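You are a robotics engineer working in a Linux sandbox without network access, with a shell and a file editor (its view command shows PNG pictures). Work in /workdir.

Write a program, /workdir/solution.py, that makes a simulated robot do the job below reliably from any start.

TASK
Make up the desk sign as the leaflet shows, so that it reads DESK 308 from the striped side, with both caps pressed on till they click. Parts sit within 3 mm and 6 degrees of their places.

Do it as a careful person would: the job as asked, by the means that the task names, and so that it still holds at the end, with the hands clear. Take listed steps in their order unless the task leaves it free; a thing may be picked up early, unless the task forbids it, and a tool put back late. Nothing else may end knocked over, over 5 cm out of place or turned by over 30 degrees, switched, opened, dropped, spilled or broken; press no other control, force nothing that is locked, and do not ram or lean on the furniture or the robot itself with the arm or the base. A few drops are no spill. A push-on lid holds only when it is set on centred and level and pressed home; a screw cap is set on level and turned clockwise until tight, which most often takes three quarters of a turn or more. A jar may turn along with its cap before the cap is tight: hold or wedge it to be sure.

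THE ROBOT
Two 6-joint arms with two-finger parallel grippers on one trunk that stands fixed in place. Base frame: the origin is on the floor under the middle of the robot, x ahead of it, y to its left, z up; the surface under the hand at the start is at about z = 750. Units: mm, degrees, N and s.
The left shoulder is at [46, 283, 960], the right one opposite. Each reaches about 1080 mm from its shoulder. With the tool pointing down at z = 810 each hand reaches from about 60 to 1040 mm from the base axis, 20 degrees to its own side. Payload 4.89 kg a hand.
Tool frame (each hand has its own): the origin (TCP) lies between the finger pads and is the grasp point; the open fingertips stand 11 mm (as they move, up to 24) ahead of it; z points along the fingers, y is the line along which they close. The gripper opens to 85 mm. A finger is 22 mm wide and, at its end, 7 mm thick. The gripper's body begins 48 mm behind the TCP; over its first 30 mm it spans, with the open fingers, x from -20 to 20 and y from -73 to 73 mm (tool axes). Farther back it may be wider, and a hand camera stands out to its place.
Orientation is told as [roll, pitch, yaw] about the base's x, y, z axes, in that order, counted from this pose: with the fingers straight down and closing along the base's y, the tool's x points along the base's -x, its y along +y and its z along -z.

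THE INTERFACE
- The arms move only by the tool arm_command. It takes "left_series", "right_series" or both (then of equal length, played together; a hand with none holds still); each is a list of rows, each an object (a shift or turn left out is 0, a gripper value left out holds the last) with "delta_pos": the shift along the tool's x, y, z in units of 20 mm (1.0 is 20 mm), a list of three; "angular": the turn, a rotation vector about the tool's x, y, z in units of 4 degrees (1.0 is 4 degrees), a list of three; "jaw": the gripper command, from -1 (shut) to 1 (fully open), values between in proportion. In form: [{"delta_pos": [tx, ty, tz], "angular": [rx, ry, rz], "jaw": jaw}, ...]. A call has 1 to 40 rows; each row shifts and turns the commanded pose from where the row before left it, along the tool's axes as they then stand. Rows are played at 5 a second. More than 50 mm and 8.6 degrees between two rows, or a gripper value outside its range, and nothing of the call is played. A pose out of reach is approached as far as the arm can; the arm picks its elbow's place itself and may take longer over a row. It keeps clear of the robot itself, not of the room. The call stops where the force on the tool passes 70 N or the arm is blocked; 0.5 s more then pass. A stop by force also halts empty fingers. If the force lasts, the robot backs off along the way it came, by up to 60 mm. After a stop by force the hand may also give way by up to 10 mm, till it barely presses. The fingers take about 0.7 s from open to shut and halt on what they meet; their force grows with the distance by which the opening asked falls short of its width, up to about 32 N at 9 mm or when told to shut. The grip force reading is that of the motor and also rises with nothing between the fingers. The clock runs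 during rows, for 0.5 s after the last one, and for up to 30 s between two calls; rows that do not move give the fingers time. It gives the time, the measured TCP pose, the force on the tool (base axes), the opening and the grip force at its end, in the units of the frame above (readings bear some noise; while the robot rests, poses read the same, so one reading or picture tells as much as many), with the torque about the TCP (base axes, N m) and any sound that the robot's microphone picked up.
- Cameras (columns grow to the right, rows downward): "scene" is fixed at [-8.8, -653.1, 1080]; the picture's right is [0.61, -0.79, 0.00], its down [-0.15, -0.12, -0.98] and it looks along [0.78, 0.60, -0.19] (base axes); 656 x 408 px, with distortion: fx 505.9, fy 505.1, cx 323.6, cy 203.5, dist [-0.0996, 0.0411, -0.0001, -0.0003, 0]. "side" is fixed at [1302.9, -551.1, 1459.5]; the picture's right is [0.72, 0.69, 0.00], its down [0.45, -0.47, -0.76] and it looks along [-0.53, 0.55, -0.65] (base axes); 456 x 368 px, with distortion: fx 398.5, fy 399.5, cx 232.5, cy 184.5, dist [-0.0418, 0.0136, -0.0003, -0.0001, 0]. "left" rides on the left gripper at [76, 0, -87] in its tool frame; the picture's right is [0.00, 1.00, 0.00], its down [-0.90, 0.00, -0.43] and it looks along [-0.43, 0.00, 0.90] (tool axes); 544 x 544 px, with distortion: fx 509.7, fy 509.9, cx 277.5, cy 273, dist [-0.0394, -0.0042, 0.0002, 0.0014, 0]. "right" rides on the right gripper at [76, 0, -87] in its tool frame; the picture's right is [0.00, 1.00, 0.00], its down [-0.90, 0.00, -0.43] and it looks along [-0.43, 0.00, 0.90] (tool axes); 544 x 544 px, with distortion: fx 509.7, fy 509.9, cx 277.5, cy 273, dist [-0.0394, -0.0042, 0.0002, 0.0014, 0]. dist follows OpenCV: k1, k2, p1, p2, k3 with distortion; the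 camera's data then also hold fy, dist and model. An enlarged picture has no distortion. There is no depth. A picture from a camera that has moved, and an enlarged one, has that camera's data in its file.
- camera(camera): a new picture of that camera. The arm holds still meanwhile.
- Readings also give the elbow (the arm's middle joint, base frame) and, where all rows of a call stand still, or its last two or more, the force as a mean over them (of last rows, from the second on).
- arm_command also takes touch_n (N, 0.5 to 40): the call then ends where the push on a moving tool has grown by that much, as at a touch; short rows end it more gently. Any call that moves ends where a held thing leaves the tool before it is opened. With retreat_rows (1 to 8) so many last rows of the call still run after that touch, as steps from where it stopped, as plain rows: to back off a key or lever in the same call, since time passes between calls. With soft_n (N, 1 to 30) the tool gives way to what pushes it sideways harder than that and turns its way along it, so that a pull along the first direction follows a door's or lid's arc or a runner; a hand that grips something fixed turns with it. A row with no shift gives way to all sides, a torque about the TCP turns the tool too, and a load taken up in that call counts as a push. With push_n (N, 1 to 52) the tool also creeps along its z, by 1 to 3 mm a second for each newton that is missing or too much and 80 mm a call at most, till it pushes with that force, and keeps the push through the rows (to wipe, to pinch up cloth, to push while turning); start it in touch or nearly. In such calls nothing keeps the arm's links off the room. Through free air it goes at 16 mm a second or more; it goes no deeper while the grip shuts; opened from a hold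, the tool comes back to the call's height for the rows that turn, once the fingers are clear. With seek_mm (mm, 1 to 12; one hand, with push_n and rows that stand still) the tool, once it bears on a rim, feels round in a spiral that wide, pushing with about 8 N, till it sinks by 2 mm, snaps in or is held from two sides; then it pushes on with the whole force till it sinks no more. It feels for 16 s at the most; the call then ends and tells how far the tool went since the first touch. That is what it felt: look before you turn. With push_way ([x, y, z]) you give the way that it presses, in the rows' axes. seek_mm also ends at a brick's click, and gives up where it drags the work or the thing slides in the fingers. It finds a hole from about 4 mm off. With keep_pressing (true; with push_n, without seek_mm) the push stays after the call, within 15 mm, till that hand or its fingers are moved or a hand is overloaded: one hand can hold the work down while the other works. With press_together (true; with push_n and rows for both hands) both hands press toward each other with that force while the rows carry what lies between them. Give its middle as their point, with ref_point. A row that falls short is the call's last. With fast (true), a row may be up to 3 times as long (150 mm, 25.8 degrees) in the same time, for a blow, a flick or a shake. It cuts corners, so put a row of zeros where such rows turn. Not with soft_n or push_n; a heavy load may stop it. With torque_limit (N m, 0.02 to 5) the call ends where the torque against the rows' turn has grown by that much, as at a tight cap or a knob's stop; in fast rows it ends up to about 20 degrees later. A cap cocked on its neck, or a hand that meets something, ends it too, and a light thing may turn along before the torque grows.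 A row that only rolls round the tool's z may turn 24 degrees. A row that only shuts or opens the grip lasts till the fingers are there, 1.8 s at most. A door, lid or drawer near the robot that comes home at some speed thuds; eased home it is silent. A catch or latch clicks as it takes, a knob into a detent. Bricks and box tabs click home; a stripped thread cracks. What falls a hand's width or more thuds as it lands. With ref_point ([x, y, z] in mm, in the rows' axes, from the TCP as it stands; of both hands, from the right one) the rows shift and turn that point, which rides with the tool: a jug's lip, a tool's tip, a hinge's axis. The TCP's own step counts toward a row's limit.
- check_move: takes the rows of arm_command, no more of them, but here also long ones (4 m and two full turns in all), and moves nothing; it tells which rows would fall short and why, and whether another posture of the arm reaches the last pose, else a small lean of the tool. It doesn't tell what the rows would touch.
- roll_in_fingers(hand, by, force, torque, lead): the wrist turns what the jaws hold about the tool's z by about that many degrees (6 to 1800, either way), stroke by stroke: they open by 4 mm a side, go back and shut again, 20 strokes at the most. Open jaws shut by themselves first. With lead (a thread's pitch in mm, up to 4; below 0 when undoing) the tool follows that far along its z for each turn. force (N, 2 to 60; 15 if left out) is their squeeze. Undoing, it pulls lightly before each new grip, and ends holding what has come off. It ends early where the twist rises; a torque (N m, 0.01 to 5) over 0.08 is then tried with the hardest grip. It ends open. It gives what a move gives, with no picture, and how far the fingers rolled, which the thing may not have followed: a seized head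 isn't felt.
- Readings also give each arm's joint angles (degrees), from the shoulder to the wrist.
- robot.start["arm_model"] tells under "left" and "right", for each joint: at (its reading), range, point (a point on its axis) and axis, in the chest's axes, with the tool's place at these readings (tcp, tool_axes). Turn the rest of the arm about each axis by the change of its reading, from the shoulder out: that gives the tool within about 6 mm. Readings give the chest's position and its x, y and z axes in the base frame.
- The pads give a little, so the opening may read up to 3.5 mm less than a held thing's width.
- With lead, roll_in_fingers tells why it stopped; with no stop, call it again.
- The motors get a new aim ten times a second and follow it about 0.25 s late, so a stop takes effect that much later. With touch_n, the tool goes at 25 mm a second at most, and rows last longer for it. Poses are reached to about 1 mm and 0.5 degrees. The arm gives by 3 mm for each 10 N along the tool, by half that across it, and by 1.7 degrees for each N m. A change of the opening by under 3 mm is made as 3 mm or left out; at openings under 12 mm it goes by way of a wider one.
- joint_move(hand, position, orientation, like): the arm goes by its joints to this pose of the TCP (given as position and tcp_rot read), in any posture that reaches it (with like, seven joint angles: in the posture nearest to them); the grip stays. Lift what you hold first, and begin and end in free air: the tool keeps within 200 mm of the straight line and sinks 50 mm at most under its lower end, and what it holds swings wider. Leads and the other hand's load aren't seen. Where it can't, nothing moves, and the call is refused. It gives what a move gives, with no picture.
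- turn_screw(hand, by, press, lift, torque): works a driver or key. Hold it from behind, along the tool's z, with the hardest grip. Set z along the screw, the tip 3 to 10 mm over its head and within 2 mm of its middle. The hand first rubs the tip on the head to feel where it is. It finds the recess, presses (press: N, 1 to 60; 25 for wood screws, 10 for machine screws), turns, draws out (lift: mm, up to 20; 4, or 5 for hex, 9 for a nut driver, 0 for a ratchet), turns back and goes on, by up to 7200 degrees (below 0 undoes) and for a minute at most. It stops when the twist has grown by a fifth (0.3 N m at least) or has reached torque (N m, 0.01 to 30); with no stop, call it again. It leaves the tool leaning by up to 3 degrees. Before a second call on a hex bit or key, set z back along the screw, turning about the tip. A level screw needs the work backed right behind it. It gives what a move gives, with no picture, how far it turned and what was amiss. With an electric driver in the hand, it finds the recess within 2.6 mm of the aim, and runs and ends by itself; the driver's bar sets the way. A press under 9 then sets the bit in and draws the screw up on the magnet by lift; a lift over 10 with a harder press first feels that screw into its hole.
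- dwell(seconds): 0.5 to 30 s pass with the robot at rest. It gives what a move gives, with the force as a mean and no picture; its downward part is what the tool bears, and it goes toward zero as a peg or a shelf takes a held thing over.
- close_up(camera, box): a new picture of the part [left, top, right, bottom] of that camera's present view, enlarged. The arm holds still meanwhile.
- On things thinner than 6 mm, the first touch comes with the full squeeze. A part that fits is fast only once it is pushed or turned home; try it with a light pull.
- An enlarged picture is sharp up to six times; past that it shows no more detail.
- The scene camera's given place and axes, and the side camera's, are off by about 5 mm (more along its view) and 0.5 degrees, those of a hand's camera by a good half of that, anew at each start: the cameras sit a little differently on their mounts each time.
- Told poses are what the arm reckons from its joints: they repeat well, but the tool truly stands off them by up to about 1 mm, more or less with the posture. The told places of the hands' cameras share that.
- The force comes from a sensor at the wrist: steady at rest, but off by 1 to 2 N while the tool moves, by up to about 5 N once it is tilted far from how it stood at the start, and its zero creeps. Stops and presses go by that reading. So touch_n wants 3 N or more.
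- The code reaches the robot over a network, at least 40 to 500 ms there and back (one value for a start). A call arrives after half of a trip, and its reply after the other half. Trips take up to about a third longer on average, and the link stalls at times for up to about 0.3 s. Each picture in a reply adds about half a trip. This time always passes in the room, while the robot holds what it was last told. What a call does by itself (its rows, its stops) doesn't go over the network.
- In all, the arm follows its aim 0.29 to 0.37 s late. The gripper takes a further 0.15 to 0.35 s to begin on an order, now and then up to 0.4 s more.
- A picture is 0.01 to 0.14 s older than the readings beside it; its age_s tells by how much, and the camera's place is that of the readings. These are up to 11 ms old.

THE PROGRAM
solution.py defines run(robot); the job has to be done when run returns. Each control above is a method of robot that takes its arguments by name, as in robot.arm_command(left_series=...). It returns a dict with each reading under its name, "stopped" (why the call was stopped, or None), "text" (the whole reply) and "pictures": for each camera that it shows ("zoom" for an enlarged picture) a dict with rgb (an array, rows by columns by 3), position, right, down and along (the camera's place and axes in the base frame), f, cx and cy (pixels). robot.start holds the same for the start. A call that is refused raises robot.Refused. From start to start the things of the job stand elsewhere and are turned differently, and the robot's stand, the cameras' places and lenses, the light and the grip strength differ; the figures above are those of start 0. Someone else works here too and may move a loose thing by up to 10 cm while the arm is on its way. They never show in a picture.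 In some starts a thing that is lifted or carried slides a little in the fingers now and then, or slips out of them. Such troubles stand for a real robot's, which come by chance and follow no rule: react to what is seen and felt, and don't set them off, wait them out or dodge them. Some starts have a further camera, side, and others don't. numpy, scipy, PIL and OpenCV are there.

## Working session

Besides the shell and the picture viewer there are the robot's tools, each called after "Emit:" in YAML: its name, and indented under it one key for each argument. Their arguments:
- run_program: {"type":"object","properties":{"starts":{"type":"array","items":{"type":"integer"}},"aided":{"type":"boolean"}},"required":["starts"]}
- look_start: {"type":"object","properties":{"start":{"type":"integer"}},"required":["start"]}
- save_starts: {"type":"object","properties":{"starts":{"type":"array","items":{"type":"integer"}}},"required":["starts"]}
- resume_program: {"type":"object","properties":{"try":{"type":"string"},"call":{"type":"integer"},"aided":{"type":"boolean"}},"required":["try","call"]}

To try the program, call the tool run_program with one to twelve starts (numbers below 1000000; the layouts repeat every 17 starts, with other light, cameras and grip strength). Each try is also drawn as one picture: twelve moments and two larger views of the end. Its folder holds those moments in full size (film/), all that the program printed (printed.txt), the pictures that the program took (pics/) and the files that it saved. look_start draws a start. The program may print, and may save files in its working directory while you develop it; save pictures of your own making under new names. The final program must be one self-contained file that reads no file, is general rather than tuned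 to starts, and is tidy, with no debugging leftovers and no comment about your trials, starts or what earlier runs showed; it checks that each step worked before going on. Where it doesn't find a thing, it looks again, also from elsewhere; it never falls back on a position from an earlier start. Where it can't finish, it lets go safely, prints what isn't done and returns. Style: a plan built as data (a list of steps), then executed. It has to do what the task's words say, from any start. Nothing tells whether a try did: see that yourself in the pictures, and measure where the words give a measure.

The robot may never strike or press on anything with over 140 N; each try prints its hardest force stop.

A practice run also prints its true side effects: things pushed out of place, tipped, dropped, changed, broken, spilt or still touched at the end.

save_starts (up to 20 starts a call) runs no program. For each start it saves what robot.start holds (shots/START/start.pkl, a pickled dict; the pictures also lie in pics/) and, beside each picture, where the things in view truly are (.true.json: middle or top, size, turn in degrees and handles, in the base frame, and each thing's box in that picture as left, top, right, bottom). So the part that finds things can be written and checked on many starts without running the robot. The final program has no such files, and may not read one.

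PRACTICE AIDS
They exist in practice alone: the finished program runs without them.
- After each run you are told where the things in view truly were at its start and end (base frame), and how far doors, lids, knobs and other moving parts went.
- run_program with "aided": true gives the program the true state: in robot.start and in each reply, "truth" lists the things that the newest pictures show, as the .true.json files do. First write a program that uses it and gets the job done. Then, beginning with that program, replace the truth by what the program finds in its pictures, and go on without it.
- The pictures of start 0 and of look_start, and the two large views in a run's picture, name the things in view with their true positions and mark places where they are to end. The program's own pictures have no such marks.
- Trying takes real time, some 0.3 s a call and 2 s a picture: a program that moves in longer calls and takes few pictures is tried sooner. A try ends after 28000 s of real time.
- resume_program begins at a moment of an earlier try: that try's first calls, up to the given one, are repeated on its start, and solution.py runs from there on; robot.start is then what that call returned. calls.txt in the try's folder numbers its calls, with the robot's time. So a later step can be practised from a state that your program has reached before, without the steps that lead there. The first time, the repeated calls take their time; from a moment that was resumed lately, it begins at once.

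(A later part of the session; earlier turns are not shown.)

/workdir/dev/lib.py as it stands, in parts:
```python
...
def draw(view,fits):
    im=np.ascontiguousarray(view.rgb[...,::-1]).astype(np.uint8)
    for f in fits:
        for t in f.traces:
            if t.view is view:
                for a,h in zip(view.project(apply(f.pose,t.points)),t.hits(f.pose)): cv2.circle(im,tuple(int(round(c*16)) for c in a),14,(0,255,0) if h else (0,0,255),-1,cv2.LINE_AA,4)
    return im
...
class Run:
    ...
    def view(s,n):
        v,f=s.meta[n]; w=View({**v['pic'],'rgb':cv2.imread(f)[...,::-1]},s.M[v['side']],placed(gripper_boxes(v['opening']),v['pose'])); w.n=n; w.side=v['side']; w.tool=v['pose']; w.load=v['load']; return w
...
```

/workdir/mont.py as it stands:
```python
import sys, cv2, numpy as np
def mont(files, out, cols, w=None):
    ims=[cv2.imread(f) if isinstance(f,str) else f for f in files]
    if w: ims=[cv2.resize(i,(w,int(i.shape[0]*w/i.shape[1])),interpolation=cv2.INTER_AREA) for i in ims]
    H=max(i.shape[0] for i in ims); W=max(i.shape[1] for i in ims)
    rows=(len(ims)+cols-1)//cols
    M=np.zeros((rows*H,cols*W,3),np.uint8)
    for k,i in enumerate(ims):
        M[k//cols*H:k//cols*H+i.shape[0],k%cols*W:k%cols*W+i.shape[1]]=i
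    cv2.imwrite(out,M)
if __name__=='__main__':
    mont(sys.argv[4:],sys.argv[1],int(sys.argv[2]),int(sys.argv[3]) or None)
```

```bash
cd /workdir && cat src/5_planning.py
```

```text
# ---------------------------------------------------------------------------------------------------
# Choosing a hand and a grip
# ---------------------------------------------------------------------------------------------------

# start, end: the part's poses; grip: the tool's pose in the part's axes; opening: the jaws' before they shut.
Move = namedtuple('Move', 'hand start end grip opening')

STAND_OFF = 55
RELEASE = 12


def alike(shape, pose):
    """The poses that come to the same for a part."""
    if shape is CAP and abs(pose[2, 2]) < 0.9:
        return [pose]
    return [pose @ frame(turn=angle * Z) for angle in range(0, 360, {CAP: 30, RAIL: 180}.get(shape, 360))]


def grip_width(shape, grip):
    return 2 * shape.half @ np.abs(grip[:3, 1])


def drawn_back(tool, extent):
    """The tool's pose, moved so that its camera sees as far as that along the tool's x."""
    return tool @ frame(max(0, extent - 50) * (X - Z))


def place_pads(shape, axes, poses, boxes):
    """The grip with these tool axes whose pads cover the part best and touch nothing else at any of its poses."""
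    half = np.abs(axes.T) @ shape.half
    tips = np.array(list(itertools.product(np.arange(-12, 13, 2.0), [0], np.arange(-half[2], 11, 0.5))))
    extent = (0, 0, 6.5) if shape is CAP else np.minimum(shape.half - 0.5, 30) * (np.abs(axes[:, 1]) < 0.5)
    patch = np.array(list(itertools.product(*(np.linspace(-each, each, 13 if each else 1) for each in extent)))) @ axes
    weights = np.exp(-(norm(patch) / 16) ** 2)
    inside = np.minimum(11 - np.abs(patch[:, 0] - tips[:, :1]), 3 * (tips[:, 2:] - patch[:, 2]))
    cover = np.sqrt(np.maximum(inside, 0) / 11) @ weights / weights.sum() - 0.001 * np.abs(tips[:, 0])
    outline = [(0, 0)] + [(side * 11, -back) for side in (-1, 1) for back in (0, 12, 24)] + [(-15, -37), (15, -37)]
    rim = np.array([(x, side * (half[1] + out), z) for x, z in outline for side in (-1, 1) for out in (0, 12)])
    points = (tips[:, None] + rim).reshape(-1, 3) @ axes.T
    for pose in poses:
        there = apply(pose, points)
        room = np.minimum(distances(there, near(boxes, pose[:3, 3], 70)) - 0.5, there[:, 2] - DESK)
        cover[room.reshape(len(tips), -1).min(axis=1) < 1.4] = 0
    if cover.max() < (0.1 if shape is CAP else 0.02):
        return None
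    return frame(axes @ (tips[cover.argmax()] - fingertip(2 * half[1]) * Z), axes)


def workable(hand, pose, width, opening, boxes):
    """Whether a hand can get to a pose and away from it, both with open jaws and with the part in them."""
    stages = [(pose, opening), (pose, width), (shifted(pose, 15 * Z), width), (shifted(pose, 40 * Z), width),
              (pose @ frame(-0.4 * STAND_OFF * Z), opening), (pose @ frame(-STAND_OFF * Z), opening)]
    return all(hand.arm.reaches(stage) and hand.clearance(stage, jaws, boxes) > 0 for stage, jaws in stages)


def strain(hand, pose):
    """How awkward a tool pose is: leaning, stretched or wound up."""
    posture = hand.arm.posture(pose)
    if pose[2, 2] > -0.45 or posture.slack < 0 or abs(posture.twist) > 168 or posture.links[:, 2].min() < DESK + 70:
        return np.inf
    return np.degrees(np.arccos(min(-pose[2, 2], 1))) + 0.4 * max(0, 25 - posture.slack) + 0.02 * abs(posture.twist)


def plan_move(hands, thing, ends, boxes):
    """The least awkward way to bring a thing to one of the poses in one grip; None if there is none."""
    shape, options = thing.shape, []
    starts = alike(shape, thing.pose) if shape is CAP else [thing.pose]
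    for hand, closing, angle in itertools.product(hands, (Y, -Y, X, -X, Z, -Z), range(0, 360, 5)):
        level = [end for end in ends if abs(end[2, :3] @ closing) < 0.1 and (closing[1] or end[2, 3] < DESK + 43)]
        if not level or shape.half @ np.abs(closing) > 35 or (shape is CAP and not closing[1]):
            continue
        across = np.roll(closing, 1)
        axes = frame(turn=angle * closing)[:3, :3] @ np.array([across, closing, np.cross(across, closing)]).T
        rough = frame(-16 * axes[:, 2], axes)
        picks, places = ([(strain(hand, pose @ rough), pose) for pose in poses if pose[2, :3] @ axes[:, 2] < -0.45]
                         for poses in (starts, level))
        options += [(a + b + 0.02 * max(a, b) ** 1.5, hand, start, end, axes)
                    for (a, start), (b, end) in itertools.product(picks, places) if a + b < np.inf]
    for _, hand, start, end, axes in sorted(options, key=lambda option: option[0])[:400]:
        grip = place_pads(shape, axes, (start, end), boxes)
        if grip is None:
            continue
        width = grip_width(shape, grip)
        if workable(hand, end @ grip, width, width + RELEASE, boxes):
            for opening in (width + 24, width + 9):
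                if workable(hand, start @ grip, width, opening, boxes):
                    return Move(hand, start, end, grip, opening)
    return None


def free_places(shape, free, boxes, beside):
    """A few places on the bare desk with room round them, within reach of both hands and not far from a point."""
    cells, free = GRID[::8, ::8].reshape(-1, 3), free[::8, ::8].ravel()
    room = np.minimum(free, distances(cells, boxes)) - shape.half.max()
    merit = np.minimum(room, 80) - 0.15 * norm(cells - (680, 0, DESK)) - 0.05 * norm(cells - beside)
    merit[room < 10] = -np.inf
    for _ in range(4):
        if merit.max() > -np.inf:
            yield cells[merit.argmax()]
            merit[norm(cells - cells[merit.argmax()]) < 100] = -np.inf


def desk_poses(shape, up, place):
    """The part resting at a place with one of its axes up, at various headings."""
    across = np.roll(up, 1)
    axes = np.array([across, np.cross(up, across), up])
    return [frame(place + shape.half @ np.abs(up) * Z, heading * Z) @ frame(turn=axes) for heading in range(0, 360, 30)]


def upward(pose):
    """The part's axis that points most nearly up."""
    return max((X, Y, Z, -X, -Y, -Z), key=lambda axis: pose[2, :3] @ axis)


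def plan_halt(hands, thing, free, boxes):
    """A move to a free place that leaves a thing upright, else a quarter turn from upright, else as it lies."""
    places = list(free_places(thing.shape, free, boxes, thing.position))
    for up, place in itertools.product((Z, X, -X, upward(thing.pose)), places):
        move = plan_move(hands, thing, desk_poses(thing.shape, up, place), boxes)
        if move:
            return move
    return None
```

```bash
cd /workdir && cat src/6_job.py; cat dev/harness.py; cat build.sh
```

```text
# ---------------------------------------------------------------------------------------------------
# The job
# ---------------------------------------------------------------------------------------------------

# Where each hand looks the desk over from: x, y to its own side, height above the desk, pitch ahead.
LOOKOUTS = ((770, 130, 350, 0), (770, 410, 350, 0), (600, 410, 370, 30), (520, 410, 430, 0),
            (640, 210, 420, -25), (520, 130, 430, 0), (600, 130, 370, 30))

# Where a part does not go in: the radii with which it is rubbed on the rim, and the shifts along the stand to try.
RUBS = (1.3, 2.3)
PROBES = (0, 2.5, -2.5)

TRIES = 4


class Job:
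    """What is known of the desk, and the actions on it. One hand works while the other rests."""

    def __init__(self, robot):
        self.hands = [Hand(robot, 'left'), Hand(robot, 'right')]
        self.stand = None
        self.things = []
        self.spots = []
        self.seated = []
        self.clicked = []
        self.free = None
        self.surveys = 0
        self.stale = True

    def seat(self, step):
        return self.stand.pose @ frame(step.seat)

    def parts(self, stand_pose):
        return [Thing(shape_of(step.part), stand_pose @ frame(step.seat)) for step in self.seated]

    def sign(self):
        return [self.stand] + self.parts(self.stand.pose) if self.stand else []

    def obstacles(self, but=None):
        return ROOM + solids(thing for thing in self.sign() + self.things if thing is not but)

    def undone(self):
        return [step for step in PLAN if step not in (self.clicked if step.clicks else self.seated)]

    def park(self, hands):
        for hand in hands:
            if norm(hand.pose[:3, 3] - hand.rest[:3, 3]) > 20:
                hand.travel(hand.rest, self.obstacles())

    def go(self, hand, pose):
        self.park(other for other in self.hands if other is not hand)
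        hand.travel(pose, self.obstacles())

    # ----- Looking -----

    def circle(self, hands, thing, sights):
        """Views of a thing at several (heading, tilt, distance), by the hand that gets there best."""
        middle, boxes = thing.corners.mean(axis=0), self.obstacles()
        tours = [(hand, [hand.viewpoint(middle, *sight, boxes) for sight in sights]) for hand in hands]
        hand, tour = min(tours, key=lambda each: sum(min(off, 150) for off, _ in each[1])
                         + 0.05 * norm(middle - each[0].arm.base))
        views = []
        for _, pose in tour:
            if pose is not None:
                self.go(hand, pose)
                if not hand.load:
                    hand.open(85)
                views.append(hand.look(thing.corners))
        return views

    def overview(self):
        """Views of the whole desk, from other places each time."""
        aside = 45 * min(self.surveys, 1) * frame(turn=137 * self.surveys * Z)[:3, 0]
        self.surveys += 1
        views = []
        for hand in self.hands:
            for x, y, height, pitch in LOOKOUTS:
                pose = frame(aside + (x, y * np.sign(hand.arm.base[1]), DESK), (180 - pitch) * Y)
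                self.go(hand, hand.arm.raised(pose, DESK + height))
                hand.open(85)
                views.append(hand.look())
        return views

    def true_camera(self, hand):
        """Finds how a hand's camera sits on its mount, from views of the stand from all round."""
        ahead = bearing(self.stand.position - hand.arm.base)
        sights = ((-135, 28, 250), (-70, 52, 340), (-30, 26, 340), (30, 52, 250), (70, 26, 250), (135, 40, 340))
        views = self.circle([hand], self.stand, [(ahead + turn, tilt, distance) for turn, tilt, distance in sights])
        fits = [fit(STAND, self.stand.pose, [view], (14, 14, 12, 0, 0, 3), solids(self.things)) for view in views]
        fits = [each for each in fits if each.support > 0.55 and each.weakest > 0.45]
        if len(fits) < 4:
            raise Trouble('the stand was not seen clearly')
        self.stand.pose = calibrate(fits, hand.mount)
        hand.calibrated = True

    def find_stand(self, views):
        """Finds the stand. Tiles may hide its stripe, so once it has any it is taken to face as it did."""
        guesses = likely_poses(STAND, views, solids(self.things))
        if self.seated:
            guesses = [guess @ frame(turn=180 * Z * (guess[:3, 0] @ self.stand.pose[:3, 0] < 0))
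                       for guess in guesses + [self.stand.pose]]
        fits = [fit(STAND, guess, views, (4, 4, 0, 0, 0, 2), solids(self.things + self.parts(guess))) for guess in guesses]
        if not fits:
            raise Trouble('the stand was not found')
        rough = [hand for hand in self.hands if not hand.calibrated]
        found = fits[self.surveys // 3 % len(fits)] if rough else max(fits, key=lambda each: each.support + each.weakest)
        self.stand = Thing(STAND, found.pose)
        for hand in rough[::-1]:
            self.true_camera(hand)

    def survey(self):
        """Finds everything on the desk anew."""
        views = self.overview()
        leaflet = find_leaflet(views)
        before, self.things = self.things, [leaflet] if leaflet else []
        self.find_stand(views)
        self.things += find_blocks(views, self.sign() + self.things)
        if not any(step.part == 'rail' for step in self.seated):
            self.things += find_rail(views, self.sign() + self.things)
        for shade, agreement in ((0.47, 0.78), (0.62, 0.65)):
            self.things += find_spots(views, self.sign() + self.things, shade, agreement)
        missed = [thing for thing in before if thing.shape in (RAIL, CAP, *TILES)
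                  and not near(solids(self.things), thing.position, 5)]
        self.spots = [thing for thing in self.things if thing.label == 'spot'] + missed
        self.things = [thing for thing in self.things if thing.label != 'spot']
        self.free = free_radius(views)

    def examine(self, thing):
        """Looks at a thing from three sides to learn what it is and just how it lies."""
        heading = bearing(thing.position)
        if thing.shape in TILES and abs(thing.pose[2, 1]) < 0.7:
            heading = bearing(thing.pose[:3, 1])
        spread = 50 if thing.label else 100
        views = self.circle(self.hands, thing, [(heading + turn, 42, 230 + thing.shape.half.max()) for turn in (-spread, 0, spread)])
        return bool(views) and identify(thing, views, self.obstacles(but=thing))

    def find(self, step):
        """The part for a step, freshly examined. A tile whose print is hidden is taken if no other is left."""
        shape, seat = shape_of(step.part), self.seat(step)[:3, 3]
        named = [thing for thing in self.things if thing.label == step.part]
        blank = [thing for thing in self.things if thing.shape is shape and not thing.label]
        others = [thing for thing in self.things if thing.shape is shape and thing not in named + blank]
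        named.sort(key=lambda thing: norm(thing.position - seat))
        self.spots.sort(key=lambda spot: abs(np.log(spot.shape.half[:2].max() / shape.half.max())))
        for thing in named + blank + self.spots + others:
            spot = thing in self.spots
            if spot:
                self.spots.remove(thing)
            if not self.examine(thing):
                if not spot:
                    raise Trouble(f'the {thing.label} is not where it was')
                continue
            if spot:
                self.things.append(thing)
            if thing.shape is shape and thing.label in (step.part, ''):
                return thing
        raise Trouble(f'the {step.part} was not found')

    def track_stand(self, views, covers):
        boxes = solids(self.sign()[1:] + self.things + covers)
        found = fit(STAND, self.stand.pose, views, (6, 6, 0, 0, 0, 2), boxes)
        if found.support < 0.5 or found.weakest < 0.35:
            raise Trouble('the stand is not where it was')
        self.stand.pose = found.pose

    def inspect(self, step, hands):
        """Looks for a step's part at its place; tells whether it is there. If it lies askew, it counts as loose."""
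        shape = shape_of(step.part)
        across = bearing(self.stand.pose[:3, 1] * np.sign(self.stand.pose[:3, 1] @ self.stand.position))
        views = self.circle(hands, self.stand, ((across - 35, 55, 290), (across + 35, 30, 290)))
        self.track_stand(views, [Thing(shape, self.seat(step))])
        seat, boxes = self.seat(step), solids(self.sign() + self.things)
        tilt = min(15, np.degrees(step.depth / shape.half[0]))
        for lift, spread in ((0, (1.5, 1.5, 2, 1, 1, 0.5)), (step.depth / 2, (4, 3, step.depth, 4, tilt, 1))):
            found = fit(shape, shifted(seat, lift * Z), views, spread, boxes)
            if found.support > 0.55 and found.weakest > 0.35:
                error = inverse(seat) @ found.pose
                if norm(error[:3, 3]) < 2.6 and norm(turn_of(error)[:2]) < 5:
                    self.seated.append(step)
                else:
                    self.things.append(Thing(shape, found.pose, step.part))
                return True
        return False

    # ----- Handling -----

    def pick(self, move, thing):
        hand, shape, boxes = move.hand, thing.shape, self.obstacles(but=thing)
        thing.pose = move.start
        ready = drawn_back(thing.pose @ move.grip @ frame(-STAND_OFF * Z), shape.half @ np.abs(move.grip[:3, 0]))
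        self.go(hand, hand.lookout(ready, np.outer((40, -40, 0), ready[:3, 1]), boxes))
        hand.open(move.opening)
        spread = level_spread(thing.pose, 4, 0 if shape is CAP else 2)
        found = fit(shape, thing.pose, [hand.look(thing.corners)], spread, boxes)
        if found.support < 0.4:
            raise Trouble(f'the {thing.label} is not where it was')
        if found.weakest > 0.4:
            thing.pose = found.pose
        grasp = thing.pose @ move.grip
        if hand.feel(grasp @ frame(-STAND_OFF * Z), force=7, pace=10) or hand.feel(grasp, force=7):
            hand.move(hand.aim @ frame(-STAND_OFF / 2 * Z))
            raise Trouble(f'the fingers met something on the way to the {thing.label}')
        hand.follow([], settle=1)
        fit(shape, thing.pose, [hand.look(thing.corners)], 3 * np.abs(move.grip[:3, 1]).round() @ np.eye(3, 6), boxes)
        before = hand.pose
        hand.shut()
        if not -3.5 < hand.opening - grip_width(shape, move.grip) < 2 or hand.opening < 2:
            self.let_go(hand, move.opening)
            raise Trouble(f'the fingers did not close on the {thing.label}')
        held = inverse(before) @ thing.pose
        held = turned(held, np.degrees(np.cross((held @ move.grip)[:3, 1], Y)), held[:3, 3])
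        hand.load = Thing(shape, shifted(held, -held[1, 3] * Y), thing.label)
        self.things.remove(thing)
        hand.move(shifted(hand.aim, 30 * Z))

    def let_go(self, hand, opening):
        hand.open(opening)
        hand.move(hand.aim @ frame(-STAND_OFF * Z))

    def set_down(self, hand, pose):
        """Stands the load on the desk, feeling for it."""
        load, goal = hand.load, pose @ inverse(hand.load.pose)
        self.go(hand, shifted(goal, 40 * Z))
        if not hand.feel(shifted(goal, 4 * Z), force=4):
            hand.feel(shifted(goal, -3 * Z), force=3, pace=1)
        thing = Thing(load.shape, frame(np.r_[hand.held_pose()[:2, 3], pose[2, 3]], pose[:3, :3]), load.label)
        self.let_go(hand, hand.opening + RELEASE)
        self.things.append(thing)

    def lower(self, hand, goal, entry):
        """Lowers the load from its entry's height till it bears, rubbing it about while it is short of its goal."""
        half = hand.load.shape.half
        above = shifted(goal, (entry + 3) * Z)
        if not hand.feel(above):
            hand.align(above, apply(hand.load.pose, [(-half[0], 0, -half[2]), (half[0], 0, -half[2])]))
            hand.sink(goal[2, 3] - 3, force=4)
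        for rub in RUBS:
            if hand.pose[2, 3] - goal[2, 3] > 2:
                hand.push(4, rub)
                hand.sink(goal[2, 3] - 3, force=3)
        if hand.pose[2, 3] - goal[2, 3] < entry - 3.5:
            hand.sink(goal[2, 3] - 5, force=8)

    def insert(self, hand, step, end):
        """Puts the load into its place, after a last look at both of them from beside it."""
        within = inverse(self.stand.pose) @ end
        hover = (105 - step.seat[2] + hand.load.shape.half[2]) * Z
        for probe in PROBES:
            goal = self.stand.pose @ within @ inverse(hand.load.pose)
            front = goal[:3, 1] * np.copysign(55, -goal[:3, 1] @ self.stand.pose[:3, 1])
            ready = drawn_back(shifted(goal, hover), hand.load.shape.half @ np.abs(hand.load.pose[0, :3]))
            self.go(hand, hand.lookout(ready, (front, -front), self.obstacles()))
            view = hand.look()
            slide = hand.gauge(view)
            self.track_stand([view], [Thing(hand.load.shape, shifted(hand.held_pose(), -slide * Z))])
            goal = self.stand.pose @ frame(probe * X) @ within @ inverse(hand.load.pose)
            self.go(hand, hand.arm.raised(goal, goal[2, 3] + hover[2] + slide))
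            self.lower(hand, goal, step.depth + slide)
            if hand.pose[2, 3] - goal[2, 3] < slide + 3.3:
                self.let_go(hand, hand.opening + RELEASE)
                return
            hand.move(shifted(hand.aim, 25 * Z))
        raise Trouble(f'the {step.part} does not go in')

    def press(self, step):
        """Presses a cap with the shut fingertips, harder each time, till it clicks."""
        top = apply(self.seat(step), CAP.half[2] * Z)
        boxes = self.obstacles()
        options = []
        for hand, lean, heading in itertools.product(self.hands, range(0, 45, 3), (0, 180)):
            axes = frame(turn=bearing(top - hand.arm.base) * Z) @ frame(turn=(180 - lean) * Y) @ frame(turn=heading * Z)
            pose = shifted(axes, top + 14 * Z) @ frame(-fingertip(0) * Z)
            if hand.arm.reaches(pose, 8) and hand.clearance(pose, 0, boxes) > 0:
                options.append((strain(hand, pose), hand, pose))
        if not options:
            raise Trouble('the cap is out of reach')
        _, hand, above = min(options, key=lambda option: option[0])
        self.go(hand, shifted(above, 15 * Z))
        hand.shut()
        hand.sounds = ''
        hand.feel(shifted(above, -18 * Z), force=5, pace=2.5)
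        for force in (15, 30, 42, 52, 52):
            if not hand.clicked():
                hand.push(force)
        hand.move(shifted(above, 15 * Z))
        if not hand.clicked():
            self.seated.remove(step)
            raise Trouble('the cap did not click')
        self.clicked.append(step)

    def advance(self, step):
        """Brings a step's part to its place, or else to a halt on the desk from which that is easier."""
        thing = self.find(step)
        boxes = self.obstacles(but=thing)
        move = plan_move(self.hands, thing, alike(thing.shape, self.seat(step)), boxes) if thing.label else None
        if move:
            self.pick(move, thing)
            move.hand.sounds = ''
            self.insert(move.hand, step, move.end)
            if step.clicks and move.hand.clicked():
                self.seated.append(step)
                self.clicked.append(step)
            elif not self.inspect(step, [move.hand]):
                raise Trouble(f'the {step.part} is not in its place')
            return
        move = plan_halt(self.hands, thing, self.free, boxes)
        if not move:
            raise Trouble(f'the {step.part} cannot be gripped where it is')
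        self.pick(move, thing)
        self.set_down(move.hand, move.end)

    def unload(self):
        """Puts whatever a hand still holds on a free place of the desk."""
        for hand in self.hands:
            if hand.load:
                shape, boxes = hand.load.shape, self.obstacles()
                poses = [pose for place in free_places(shape, self.free, boxes, hand.pose[:3, 3])
                         for pose in desk_poses(shape, upward(hand.held_pose()), place)]
                self.set_down(hand, min(poses, key=lambda pose: strain(hand, pose @ inverse(hand.load.pose))))

    def attempt(self, step):
        """One try at a step; after any trouble the desk is looked over first."""
        if self.stale:
            self.unload()
            self.survey()
            if self.surveys > 1:
                self.inspect(step, self.hands)
            self.stale = False
        if step not in self.seated:
            self.advance(step)
        if step in self.seated and step in self.undone():
            self.press(step)

    def work(self):
        for step in PLAN:
            for _ in range(TRIES):
                try:
                    if step in self.undone():
                        self.attempt(step)
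                except Trouble as trouble:
                    print(f'{step.name}: {trouble}')
                    self.stale = True
            if step in self.undone() and not step.clicks:
                break
        for _ in range(3):
            try:
                self.unload()
                self.park(self.hands)
            except Trouble as trouble:
                print(f'clearing away: {trouble}')


def run(robot):
    job = Job(robot)
    job.work()
    print('Not done: ' + ', '.join(step.name for step in job.undone()) if job.undone() else 'The sign is made up.')
# ---- dev harness (not part of the final program) ----
import warnings; warnings.filterwarnings('ignore',message='Gimbal')
import sys, time, pickle, traceback, os
np.set_printoptions(suppress=True, precision=1, linewidth=200)
_LOG=open('log.txt','w',buffering=1)
def log(*a): print(*a,file=_LOG)
def ps(p): return f"{p[:3,3].round(1)}{Rotation.from_matrix(p[:3,:3]).as_euler('ZYX',degrees=True).round(1)}"
_S=dict(n=0,truth={},job=None,views=[],clock=0,notes=[])
def note(*a):
    log('NOTE',*a); _S['notes'].append(f"{_S['clock']:.0f}s "+' '.join(map(str,a)))
class Proxy:
    def __init__(s,r): s.r=r; s.start=r.start; s.Refused=r.Refused
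    def tr(s,r):
        T=r.get('truth') or []
        for t in T:
            k=(tuple(t['centre']),t.get('yaw'),t.get('tilt'))
            old=_S['truth'].setdefault(t['name'],[])
            if k not in old[-2:]:
                old.append(k); log('      TRUE',t['name'],*k)
    def arm_command(s,**k):
        _S['n']+=1
        r=s.r.arm_command(**k); side='left' if 'left_series' in k else 'right'; rows=k[side+'_series']; _S['clock']=r['clock']; _S['text']=r['text']
        o={a:b for a,b in k.items() if 'series' not in a and a!='push_way'}
        log(f"    #{_S['n']} t{r['clock']} {side[0]} n{len(rows)}",o or '',rows[0].get('jaw',''),r[side+'_position'],r[side+'_tcp_rot'],'F',r[side+'_wrist_force'],'w',r[side+'_gripper_width'],r[side+'_grip_force'],(r['stopped'] or '')[:70],r.get('heard') or '')
        if r.get('heard') and r['heard']!='snap': note('heard',r['heard'])
        s.tr(r); return r
    def close_up(s,**k):
        _S['n']+=1
        r=s.r.close_up(**k); _S['pic']=r['pictures']['zoom']; s.tr(r); return r
    def __getattr__(s,n): return getattr(s.r,n)
_look=Hand.look
def look(self,*a,**k):
    v=_look(self,*a,**k); v.n=_S['n']; log(f"    #{v.n} PIC {self.side} f{v.focal:.0f}")
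    _S['views'].append(dict(n=v.n,side=self.side,pic={a:b for a,b in _S['pic'].items() if a!='rgb'},pose=self.pose,opening=self.opening,load=None if not self.load else (self.load.label,self.load.pose)))
    return v
Hand.look=look
_names={STAND:'STAND',RAIL:'RAIL',CAP:'CAP',WORD_TILE:'WORD',DIGIT_TILE:'DIGIT'}
_fit=fit; _S['fits']=[]
def fit(shape,pose,views,spread,boxes=()):
    f=_fit(shape,pose,views,spread,boxes); d=inverse(pose)@f.pose
    log(f"   fit{len(_S['fits'])}",_names.get(shape,'BLOCK'),[v.n for v in views][:4],ps(f.pose),'d',d[:3,3],turn_of(d),f'sup {f.support:.2f} {f.weakest:.2f} n',sum(len(t.points) for t in f.traces))
    _S['fits'].append((_names.get(shape,'BLOCK'),pose,[v.n for v in views],spread,[tuple(b) for b in boxes]))
    return f
def _show(a):
    if isinstance(a,Thing): return f'<{_names.get(a.shape,"")} {a.label} {ps(a.pose)}>'
    if isinstance(a,Step): return a.name
    if isinstance(a,Hand): return a.side
    if isinstance(a,Move): return f'move({a.hand.side} grip {ps(a.grip)} to {ps(a.end)})'
    if isinstance(a,np.ndarray) and a.shape==(4,4): return ps(a)
    if isinstance(a,(bool,np.bool_,float,int)): return str(a)
    return ''
def _wrap(name):
    f=getattr(Job,name)
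    def g(self,*a,**k):
        _S['job']=self; log('>>',name,*map(_show,a)); t=time.process_time()
        try: r=f(self,*a,**k)
        except Trouble as e:
            if not hasattr(e,'seen'): e.seen=1; note('TROUBLE in',name,e)
            raise
        log('<<',name,_show(r),*(map(_show,a) if name=='examine' else ()),f'cpu {time.process_time()-t:.1f}')
        if name=='survey':
            for t in self.things: log('   thing',_show(t),t.shape.half)
            for h in self.hands: log('   mount',h.mount[:3,3],turn_of(h.mount))
        if name=='set_down': note('set_down')
        return r
    setattr(Job,name,g)
for _n in ('survey','examine','pick','insert','sits','press','set_down','advance','unload','regauge','inspect','lower'):
    if hasattr(Job,_n): _wrap(_n)
_run=run
def run(robot):
    try: _run(Proxy(robot))
    except Exception: note('CRASH',traceback.format_exc())
    j=_S['job']
    pickle.dump(dict(views=_S['views'],fits=_S['fits'],mounts={h.side:h.mount for h in j.hands}),open('dump.pkl','wb'))
    open('notes.txt','w').write('\n'.join(_S['notes']+[f"END {_S['clock']}s undone {len(j.undone())}"])+'\n')
#!/bin/bash
# build.sh [extra dev files...]  -> solution.py
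cd /workdir
python3 - "$@" <<'PY'
import glob,sys
parts=[open(f).read().rstrip('\n') for f in sorted(glob.glob('src/[0-9]*.py'))+sys.argv[1:]]
open('solution.py','w').write('\n\n\n'.join(parts)+'\n')
PY
python3 -m py_compile solution.py && wc -l solution.py; rm -rf __pycache__
```

View /workdir/start0/pics/000_side.png

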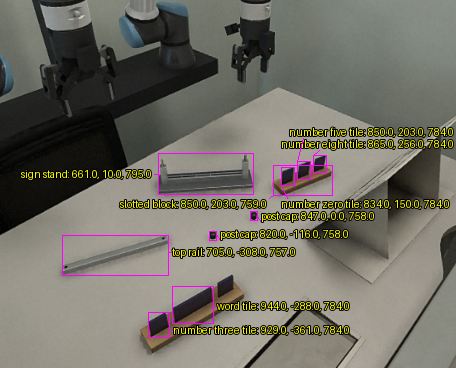

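```bash
cd /workdir && cat dev/lib.py dev/showfit.py dev/ed.py dev/lg; ls dev; for s in 0 19 20 22 23 25 26 27; do echo "== $s"; cat runs/020_start$s/notes.txt; done; cd dev; python3 showfit.py 020_start27:158 020_start19:179
```

```text
import glob,json,pickle,sys,os
sys.path.insert(0,'/workdir')
from mont import mont
for f in sorted(glob.glob('/workdir/src/[0-9]*.py')): exec(compile(open(f).read(),f,'exec'),globals())
np.set_printoptions(suppress=True,precision=2,linewidth=200)
def loadpic(path):
    j=json.load(open(path[:-4]+'.json')); j['rgb']=cv2.imread(path)[...,::-1]; return j
def draw(view,fits):
    im=np.ascontiguousarray(view.rgb[...,::-1]).astype(np.uint8)
    for f in fits:
        for t in f.traces:
            if t.view is view:
                for a,h in zip(view.project(apply(f.pose,t.points)),t.hits(f.pose)): cv2.circle(im,tuple(int(round(c*16)) for c in a),14,(0,255,0) if h else (0,0,255),-1,cv2.LINE_AA,4)
    return im
def ps(p): return f"{p[:3,3].round(2)} {Rotation.from_matrix(p[:3,:3]).as_euler('ZYX',degrees=True).round(2)}"
def load_survey(s):
    d=pickle.load(open(sorted(glob.glob(f'/workdir/runs/*_start{s}/survey.pkl'))[-1],'rb'))
    M={'left':np.eye(4),'right':np.eye(4)}; T={}
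    vs=[]
    for v in d['views']:
        w=View(v['pic'],M[v['side']],placed(gripper_boxes(v['opening']),v['pose'])); w.side=v['side']; vs.append(w)
        for t in (v['truth'] or [])+d['truth']: T[(t['name'],tuple(t['centre']))]=t
    return vs,M,list(T.values())
NAMES={'word tile':'DESK','number three tile':'3','number zero tile':'0','number eight tile':'8','number five tile':'5','number six tile':'6','top rail':'rail','post cap':'cap'}
def truth_things(T):
    th=[]
    for t in T:
        P=frame(t['centre'],t['yaw']*Z)
        if t['name'] in NAMES: th.append(Thing(shape_of(NAMES[t['name']]),shifted(P,-.25*Z*(t['name']=='post cap')),NAMES[t['name']]))
        if t['name']=='sign stand': th.append(Thing(STAND,shifted(P,-45*Z),'stand'))
        if t['name']=='word tile': th.append(Thing(list(BLOCK_SLOTS)[0],shifted(P,-34*Z),'block'))
        if t['name']=='number zero tile': th.append(Thing(list(BLOCK_SLOTS)[1],P@frame((-55,0,-34)),'block'))
    return th
def fake_hands(s=0):
    class R: pass
    r=R(); r.start=pickle.load(open(f'/workdir/shots/{s}/start.pkl','rb'))
    return [Hand(r,'left'),Hand(r,'right')]
def lean(p): return round(np.degrees(np.arccos(min(1,-p[2,2]))))
SH={'STAND':STAND,'RAIL':RAIL,'CAP':CAP,'WORD':WORD_TILE,'DIGIT':DIGIT_TILE}
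class Run:
    def __init__(s,name):
        s.dir=sorted(glob.glob(f'/workdir/runs/*{name}'))[-1]; s.d=pickle.load(open(s.dir+'/dump.pkl','rb'))
        fs=sorted(glob.glob(s.dir+'/pics/*zoom.png'),key=lambda f:int(os.path.basename(f).split('_')[0])); s.meta={v['n']:(v,f) for v,f in zip(s.d['views'],fs)}; s.M=s.d['mounts']
    def view(s,n):
        v,f=s.meta[n]; w=View({**v['pic'],'rgb':cv2.imread(f)[...,::-1]},s.M[v['side']],placed(gripper_boxes(v['opening']),v['pose'])); w.n=n; w.side=v['side']; w.tool=v['pose']; w.load=v['load']; return w
    def args(s,i):
        n,p,vs,sp,b=s.d['fits'][i]; return SH[n],p,[s.view(k) for k in vs],sp,[Box(*x) for x in b]
from lib import *
ims=[]
for a in sys.argv[1:]:
    r,ii=a.split(':'); r=Run(r)
    for i in ii.split(','):
        if i[0]=='p': ims.append(draw(r.view(int(i[1:])),[])); continue
        A=r.args(int(i)); f=fit(*A); print(ps(f.pose),round(f.support,2),round(f.weakest,2),[round(t.hits(f.pose).mean(),2) for t in f.traces])
        ims+=[draw(v,[f]) for v in A[2]]
mont(ims,'/workdir/pics/m1.png',min(len(ims),3 if len(ims) in (3,5,6,9) else 4),440)
def sub(p,a,b,new):
    s=open(p).read(); i=s.index(a); j=s.index(b,i) if b else len(s); open(p,'w').write(s[:i]+new+s[j:])
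def rep(p,a,b):
    s=open(p).read(); assert a in s,a; open(p,'w').write(s.replace(a,b))
G,V,F,M,P,J=['/workdir/src/'+n+'.py' for n in ('1_geometry','2_vision','3_finding','4_motion','5_planning','6_job')]
#!/bin/bash
# lg run from to [grep -v pattern]
f=/workdir/runs/$1/log.txt
grep -n '' $f | sed -n "$2,$3p" | sed -e 's/stopped in row/STOP/' -e 's/(\(right\|left\) hand): the force on the tool chan.*/touch/' -e 's/  */ /g' -e "s/'//g" -e 's/\. / /g' -e 's/\.\]/]/g' -e 's/\[ /[/g' -e 's/, / /g'| grep -v "${4:-XXXX}" | cut -c1-${W:-150}
base0.py
ed.py
glyphs.pkl
handshape.py
harness.py
lg
lib.py
m2.py
m3.py
meas.py
ortho.py
p_survey.py
showfit.py
t1.py
t10.py
t11.py
t2.py
t3.py
t4.py
t5.py
t6.py
t7.py
t8.py
t9.py
x_insert.py
== 0
222s heard thud
222s TROUBLE in insert the 3 slipped out of the fingers
363s set_down
409s set_down
424s TROUBLE in advance the  is not where it was
END 433.6s undone 6
== 19
470s TROUBLE in pick the fingers did not close on the cap
674s TROUBLE in insert the stand is not where it was
685s TROUBLE in set_down the right arm was stopped on its way
END 844.8s undone 0
== 20
321s set_down
END 702.6s undone 0
== 22
END 719.3s undone 0
== 23
END 539.3s undone 0
== 25
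END 612.0s undone 0
== 26
63s TROUBLE in survey the stand was not seen clearly
284s TROUBLE in insert the DESK does not go in
292s set_down
451s TROUBLE in advance the DESK was not found
637s TROUBLE in advance the DESK was not found
END 644.5s undone 7
== 27
450s TROUBLE in pick the fingers did not close on the cap
568s TROUBLE in insert the stand is not where it was
580s set_down
695s TROUBLE in insert the stand is not where it was
707s set_down
823s TROUBLE in insert the stand is not where it was
835s set_down
END 993.8s undone 1
[713.21  90.54 750.  ] [95.41  0.    0.  ] 0.64 0.27 [np.float64(0.64)]
[777.07 -64.79 750.  ] [43.77  0.    0.  ] 0.76 0.0 [np.float64(0.76)]
```

View /workdir/pics/m1.png

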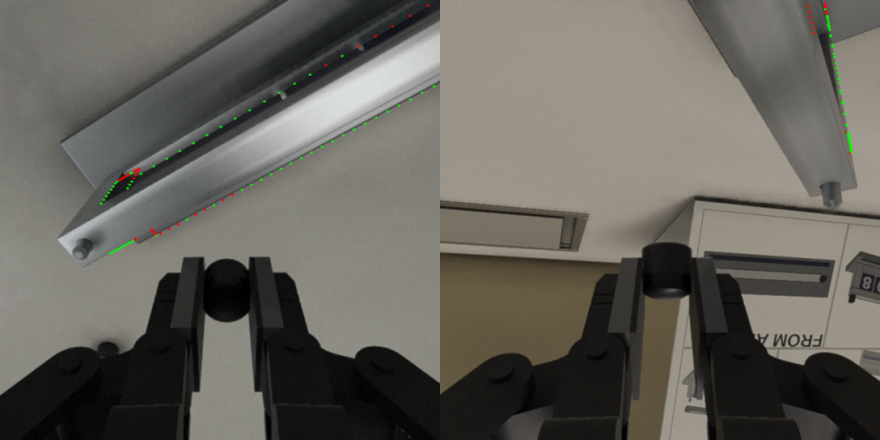

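```bash
cd /workdir && for s in 0 19 20 22 23 25 26 27; do echo "== $s"; grep -B1 -E "n1  -1 " runs/020_start$s/log.txt | grep fit | sed -e 's/  */ /g' | sed -E 's/\[[0-9]+\] .* d \[/d [/' | cut -c1-90 | tr '\n' '|'; echo; done; grep -n "examine" runs/020_start26/log.txt | cut -c1-200 | head -20
```

```text
== 0
 fit39 WORD d [-0. 0.1 0. ] [0. 0. 0.] sup 0.95 0.94 n 44| fit59 DIGIT d [0. 0.1 0. ] [0. 0. 0.] sup 0.98 0.97 n 56| fit88 DIGIT d [-0.3 0. -0. ] [0. 0. 0.] sup 1.00 0.99 n 66| fit91 DIGIT d [-0.3 -0. -0. ] [0. 0. 0.] sup 1.00 0.98 n 49|
== 19
 fit40 WORD d [ 0. -0.3 0. ] [0. 0. 0.] sup 0.80 0.79 n 44| fit60 DIGIT d [ 0. 0.3 -0. ] [0. 0. 0.] sup 0.98 0.97 n 56| fit80 DIGIT d [-0. 0.1 0. ] [0. 0. 0.] sup 0.98 0.97 n 54| fit100 DIGIT d [ 0. -0.2 0. ] [0. 0. 0.] sup 0.89 0.93 n 56| fit123 RAIL d [-0. -0. 0.] [0. 0. 0.] sup 0.84 0.82 n 105| fit134 CAP d [ 0. -1.9 -0. ] [0. 0. 0.] sup 0.00 0.00 n 70| fit160 CAP d [-0. 0.1 0. ] [0. 0. 0.] sup 0.93 0.93 n 70| fit172 CAP d [-0. 0.4 0. ] [0. 0. 0.] sup 0.72 0.92 n 76| fit202 CAP d [ 0. -0.2 0. ] [0. 0. 0.] sup 1.00 0.99 n 70|
== 20
 fit34 WORD d [0. 0.1 0. ] [0. 0. 0.] sup 0.86 0.85 n 29| fit54 DIGIT d [0. 0.3 0. ] [0. 0. 0.] sup 0.98 0.96 n 42| fit74 DIGIT d [ 0. -0.1 0. ] [0. 0. 0.] sup 0.87 0.95 n 54| fit77 DIGIT d [ 0. -0.3 0. ] [0. 0. 0.] sup 0.94 0.92 n 68| fit97 DIGIT d [ 0. -0.2 0. ] [0. 0. 0.] sup 0.91 0.97 n 56| fit120 RAIL d [-0. 0.4 0. ] [0. 0. 0.] sup 0.89 0.88 n 38| fit131 CAP d [-0. 0.4 0. ] [0. 0. 0.] sup 0.79 0.89 n 70| fit143 CAP d [-0. 0.5 0. ] [0. 0. 0.] sup 0.99 0.98 n 70|
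== 22
 fit33 WORD d [-0. 0.2 0. ] [0. 0. 0.] sup 0.86 0.85 n 44| fit53 DIGIT d [ 0. -0. -0.] [0. 0. 0.] sup 0.98 0.97 n 56| fit73 DIGIT d [ 0. -0.1 0. ] [0. 0. 0.] sup 0.96 0.95 n 52| fit93 DIGIT d [ 0. -0.1 0. ] [0. 0. 0.] sup 0.98 0.97 n 56| fit131 RAIL d [0. 0.1 0. ] [0. 0. 0.] sup 1.00 0.99 n 46| fit142 CAP d [ 0. -0.2 0. ] [0. 0. 0.] sup 0.97 0.97 n 70| fit154 CAP d [0. 0.3 0. ] [0. 0. 0.] sup 0.99 0.97 n 70|
== 23
 fit37 WORD d [ 0. -0.2 0. ] [0. 0. 0.] sup 0.86 0.85 n 43| fit57 DIGIT d [0. 0. 0.] [0. 0. 0.] sup 0.95 0.94 n 56| fit77 DIGIT d [0. 0.1 0. ] [0. 0. 0.] sup 0.84 0.89 n 56| fit97 DIGIT d [-0. 0.1 0. ] [0. 0. 0.] sup 0.93 0.91 n 54| fit120 RAIL d [-0. -0.4 0. ] [0. 0. 0.] sup 0.93 0.92 n 44| fit131 CAP d [ 0. 0.4 -0. ] [0. 0. 0.] sup 1.00 0.99 n 70| fit143 CAP d [ 0. 0.1 -0. ] [0. 0. 0.] sup 0.99 0.98 n 70|
== 25
 fit37 WORD d [0. 0.3 0. ] [0. 0. 0.] sup 0.83 0.82 n 42| fit57 DIGIT d [ 0. -0.2 0. ] [0. 0. 0.] sup 0.80 0.85 n 56| fit77 DIGIT d [ 0. -0. 0.] [0. 0. 0.] sup 0.79 0.85 n 56| fit97 DIGIT d [ 0. -0.2 -0. ] [0. 0. 0.] sup 0.76 0.83 n 54| fit120 RAIL d [0. 0.1 0. ] [0. 0. 0.] sup 0.96 0.95 n 46| fit131 CAP d [-0. -0.1 0. ] [0. 0. 0.] sup 0.97 0.96 n 70| fit143 CAP d [ 0. -0. 0.] [0. 0. 0.] sup 0.79 0.94 n 70| fit155 CAP d [0. 0.2 0. ] [0. 0. 0.] sup 0.91 0.90 n 70|
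== 26
 fit51 WORD d [ 0. 0.1 -0. ] [0. 0. 0.] sup 0.68 0.66 n 28|
== 27
 fit33 WORD d [0. 0.5 0. ] [0. 0. 0.] sup 0.55 0.54 n 29| fit53 DIGIT d [ 0. 0.2 -0. ] [0. 0. 0.] sup 0.81 0.77 n 42| fit73 DIGIT d [0. 0.1 0. ] [0. 0. 0.] sup 0.86 0.83 n 56| fit93 DIGIT d [-0. 0. 0.] [0. 0. 0.] sup 0.93 0.91 n 54| fit116 RAIL d [-0. -0.2 0. ] [0. 0. 0.] sup 0.98 0.97 n 44| fit127 CAP d [ 0. -0.1 0. ] [0. 0. 0.] sup 0.00 0.00 n 70| fit151 CAP d [0. 0.3 0. ] [0. 0. 0.] sup 0.70 0.83 n 70| fit184 CAP d [ 0. -0.1 0. ] [0. 0. 0.] sup 1.00 0.99 n 70| fit214 CAP d [0. 0.2 0. ] [0. 0. 0.] sup 0.99 0.98 n 70| fit243 CAP d [ 0. -0.3 0. ] [0. 0. 0.] sup 0.99 0.98 n 70|
190:>> examine <WORD DESK [ 850.3 -251.2  784. ][-98.8   0.    0. ]>
199:<< examine True <WORD DESK [ 851.1 -251.3  784. ][-99.  -0.   0.]> cpu 0.3
412:>> examine < spot [725.2 -23.7 763.3][0. 0. 0.]>
423:<< examine False < spot [725.2 -23.7 763.3][0. 0. 0.]> cpu 3.6
424:>> examine < spot [ 846.1 -249.   775.2][0. 0. 0.]>
434:<< examine False < spot [ 846.1 -249.   775.2][0. 0. 0.]> cpu 4.0
435:>> examine < spot [1015.7  308.7  791.9][0. 0. 0.]>
446:<< examine False < spot [1015.7  308.7  791.9][0. 0. 0.]> cpu 1.5
447:>> examine < spot [1050.6  517.5  790.4][0. 0. 0.]>
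457:<< examine False < spot [1050.6  517.5  790.4][0. 0. 0.]> cpu 1.0
458:>> examine < spot [815.8 -58.3 769.5][0. 0. 0.]>
469:<< examine False < spot [815.8 -58.3 769.5][0. 0. 0.]> cpu 5.3
554:>> examine < spot [ 845.9 -251.4  775.1][0. 0. 0.]>
565:<< examine False < spot [ 845.9 -251.4  775.1][0. 0. 0.]> cpu 3.4
566:>> examine < spot [1149.9  495.9  777.7][0. 0. 0.]>
579:<< examine False < spot [1149.9  495.9  777.7][0. 0. 0.]> cpu 1.4
580:>> examine < spot [700.9 -28.7 782.2][0. 0. 0.]>
591:<< examine False < spot [700.9 -28.7 782.2][0. 0. 0.]> cpu 3.0
592:>> examine < spot [1048.9  529.9  798.2][0. 0. 0.]>
603:<< examine False < spot [1048.9  529.9  798.2][0. 0. 0.]> cpu 1.0
```

```bash
cd /workdir && dev/lg 020_start26 300 330; dev/lg 020_start26 412 423
```

```text
300: fit95 WORD [139] [844.5 -26.7 844.4][-171.6 -0.7 -0.1] d [-0 0.1 0.6] [0 0 -0] sup 0.36 0.39 n 36
301: fit96 STAND [139] [795.8 -89.5 749.9][-171.6 0 0 ] d [0.1 -0.1 0 ] [0 0 -0] sup 0.98 0.98 n 183
302: #140 t269.7 r n4 [856.2 -80.9 904.5] [-0.1 0.0 8.4] F [0.3 0.9 0.9] w 4.8 36.2 
303: TRUE word tile (856.0 -81.0 879.0) -172.0 1
304:>> lower right [855.9 -80.6 807 ][-171.6 0.1 180 ] 20.18614135977225
305: #141 t272.1 r n15 {touch_n: 6} [855.7 -81.0 871.1] [-0.1 0.1 8.4] F [-0.9 -1.5 1.4] w 4.8 36.6 STOP 9 touch
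306: TRUE word tile (855.0 -80.0 845.0) -172.0 1
307: #142 t275.0 r n11 {push_n: 4} [855.4 -81.0 862.6] [-0.2 0.2 8.4] F [-3.1 -0.6 0.3] w 4.8 36.4 
308: TRUE word tile (855.0 -80.0 837.0) -172.0 1
309: #143 t277.2 r n40 {touch_n: 3} [855.3 -80.6 853.0] [-0.1 0.0 8.4] F [-0.8 0.2 1.2] w 4.8 35.6 STOP 8 touch
310: TRUE word tile (855.0 -80.0 827.0) -172.0 1
311: #144 t280.5 r n13 {push_n: 4} [855.3 -81.0 844.2] [-0.2 0.1 8.4] F [-2.5 -0.8 1.0] w 4.8 35.7 
312: TRUE word tile (855.0 -81.0 819.0) -172.0 1
313: #145 t282.4 r n27 {touch_n: 3} [855.0 -80.5 838.6] [-0.1 0.0 8.4] F [-0.2 -0.4 0.7] w 4.8 35.9 STOP 7 touch
314: TRUE word tile (855.0 -80.0 813.0) -172.0 0
315:<< lower cpu 0.0
316: #146 t283.9 r n4 [855.4 -80.3 863.4] [-0.2 0.2 8.4] F [-2.0 -0.6 -0.8] w 4.8 35.9 
317: TRUE word tile (855.0 -80.0 838.0) -172.0 1
318:NOTE TROUBLE in insert the DESK does not go in
319:>> unload
320:>> set_down right [690 -2 778][-150 0 0]
321: #147 t287.1 r n12 [690.7 -2.6 831.1] [0.2 0.0 29.8] F [0.4 -0.5 0.4] w 4.8 36.3 
322: TRUE word tile (690.0 -2.0 805.0) -150.0 1
323: #148 t289.3 r n8 {touch_n: 4} [691.6 -1.9 804.0] [0.2 -0.1 29.8] F [-0.6 0.0 1.4] w 4.8 36.1 STOP 8 touch
324: TRUE word tile (691.0 -2.0 778.0) -150.0 0
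325: #149 t290.4 r n1 -0.6047058823529412 [691.6 -1.9 804.0] [0.2 -0.1 29.8] F [-0.4 -0.1 0.5] w 16.8 0.0 
326: TRUE word tile (693.0 -4.0 778.0) -150.0 7
327: #150 t292.5 r n7 [691.3 -1.9 858.8] [0.2 -0.1 29.8] F [-0.2 0.6 0.1] w 16.8 0.0 
328: TRUE word tile (708.0 -26.0 752.0) -157.0 90
329:<< set_down cpu 0.0
330:NOTE set_down
412:>> examine < spot [725.2 -23.7 763.3][0 0 0]>
413: #187 t386.0 l n21 [330.3 482.6 1131.4] [0.1 -0.1 -0.2] F [-0.1 0.1 -0.1] w 85.2 0.2 
414: #188 t390.7 r n20 [661.1 39.6 922.9] [0.0 -16.5 -51.9] F [-0.5 -0.2 0.4] w 84.8 0.0 
415: #189 PIC right f896
416: #190 t393.1 r n8 [629.2 -24.7 922.8] [-0.2 -16.5 -1.6] F [-1.2 -0.4 0.7] w 84.8 0.1 
417: #191 PIC right f1060
418: #192 t395.6 r n8 [657.8 -91.3 922.5] [-0.2 -16.6 48.0] F [-0.9 -0.6 1.2] w 84.8 0.1 
419: #193 PIC right f890
420: fit123 CAP [189 191 193] [723.2 -21.5 762 ][72 33.8 -143.7] d [0.3 3.1 1 ] [9.7 2.6 0.1] sup 0.19 0.06 n 238
421: fit124 DIGIT [189 191 193] [713.8 -30.9 758 ][-76.3 3.6 80.8] d [3.7 0.6 -2 ] [-1.8 3.9 -0.4] sup 0.12 0.04 n 209
422: fit125 WORD [189 191 193] [718.3 -53.2 772.8][-45.4 3.2 74.8] d [3 1.8 1.4] [-0.7 5.1 -3.5] sup 0.07 0.05 n 194
423:<< examine False < spot [725.2 -23.7 763.3][0 0 0]> cpu 3.6
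```

```bash
cd /workdir/dev && cat > t12.py <<'E'
from lib import *
r=Run('020_start26'); ims=[]
for n in (189,191,193):
    v=r.view(n); ims.append(draw(v,[]))
for n in (189,191,193):
    v=r.view(n); ims.append(np.repeat(np.uint8(v.dark*255)[...,None],3,2))
mont(ims,'/workdir/pics/m1.png',3,360)
E
python3 t12.py
```

```text
(no output)
```

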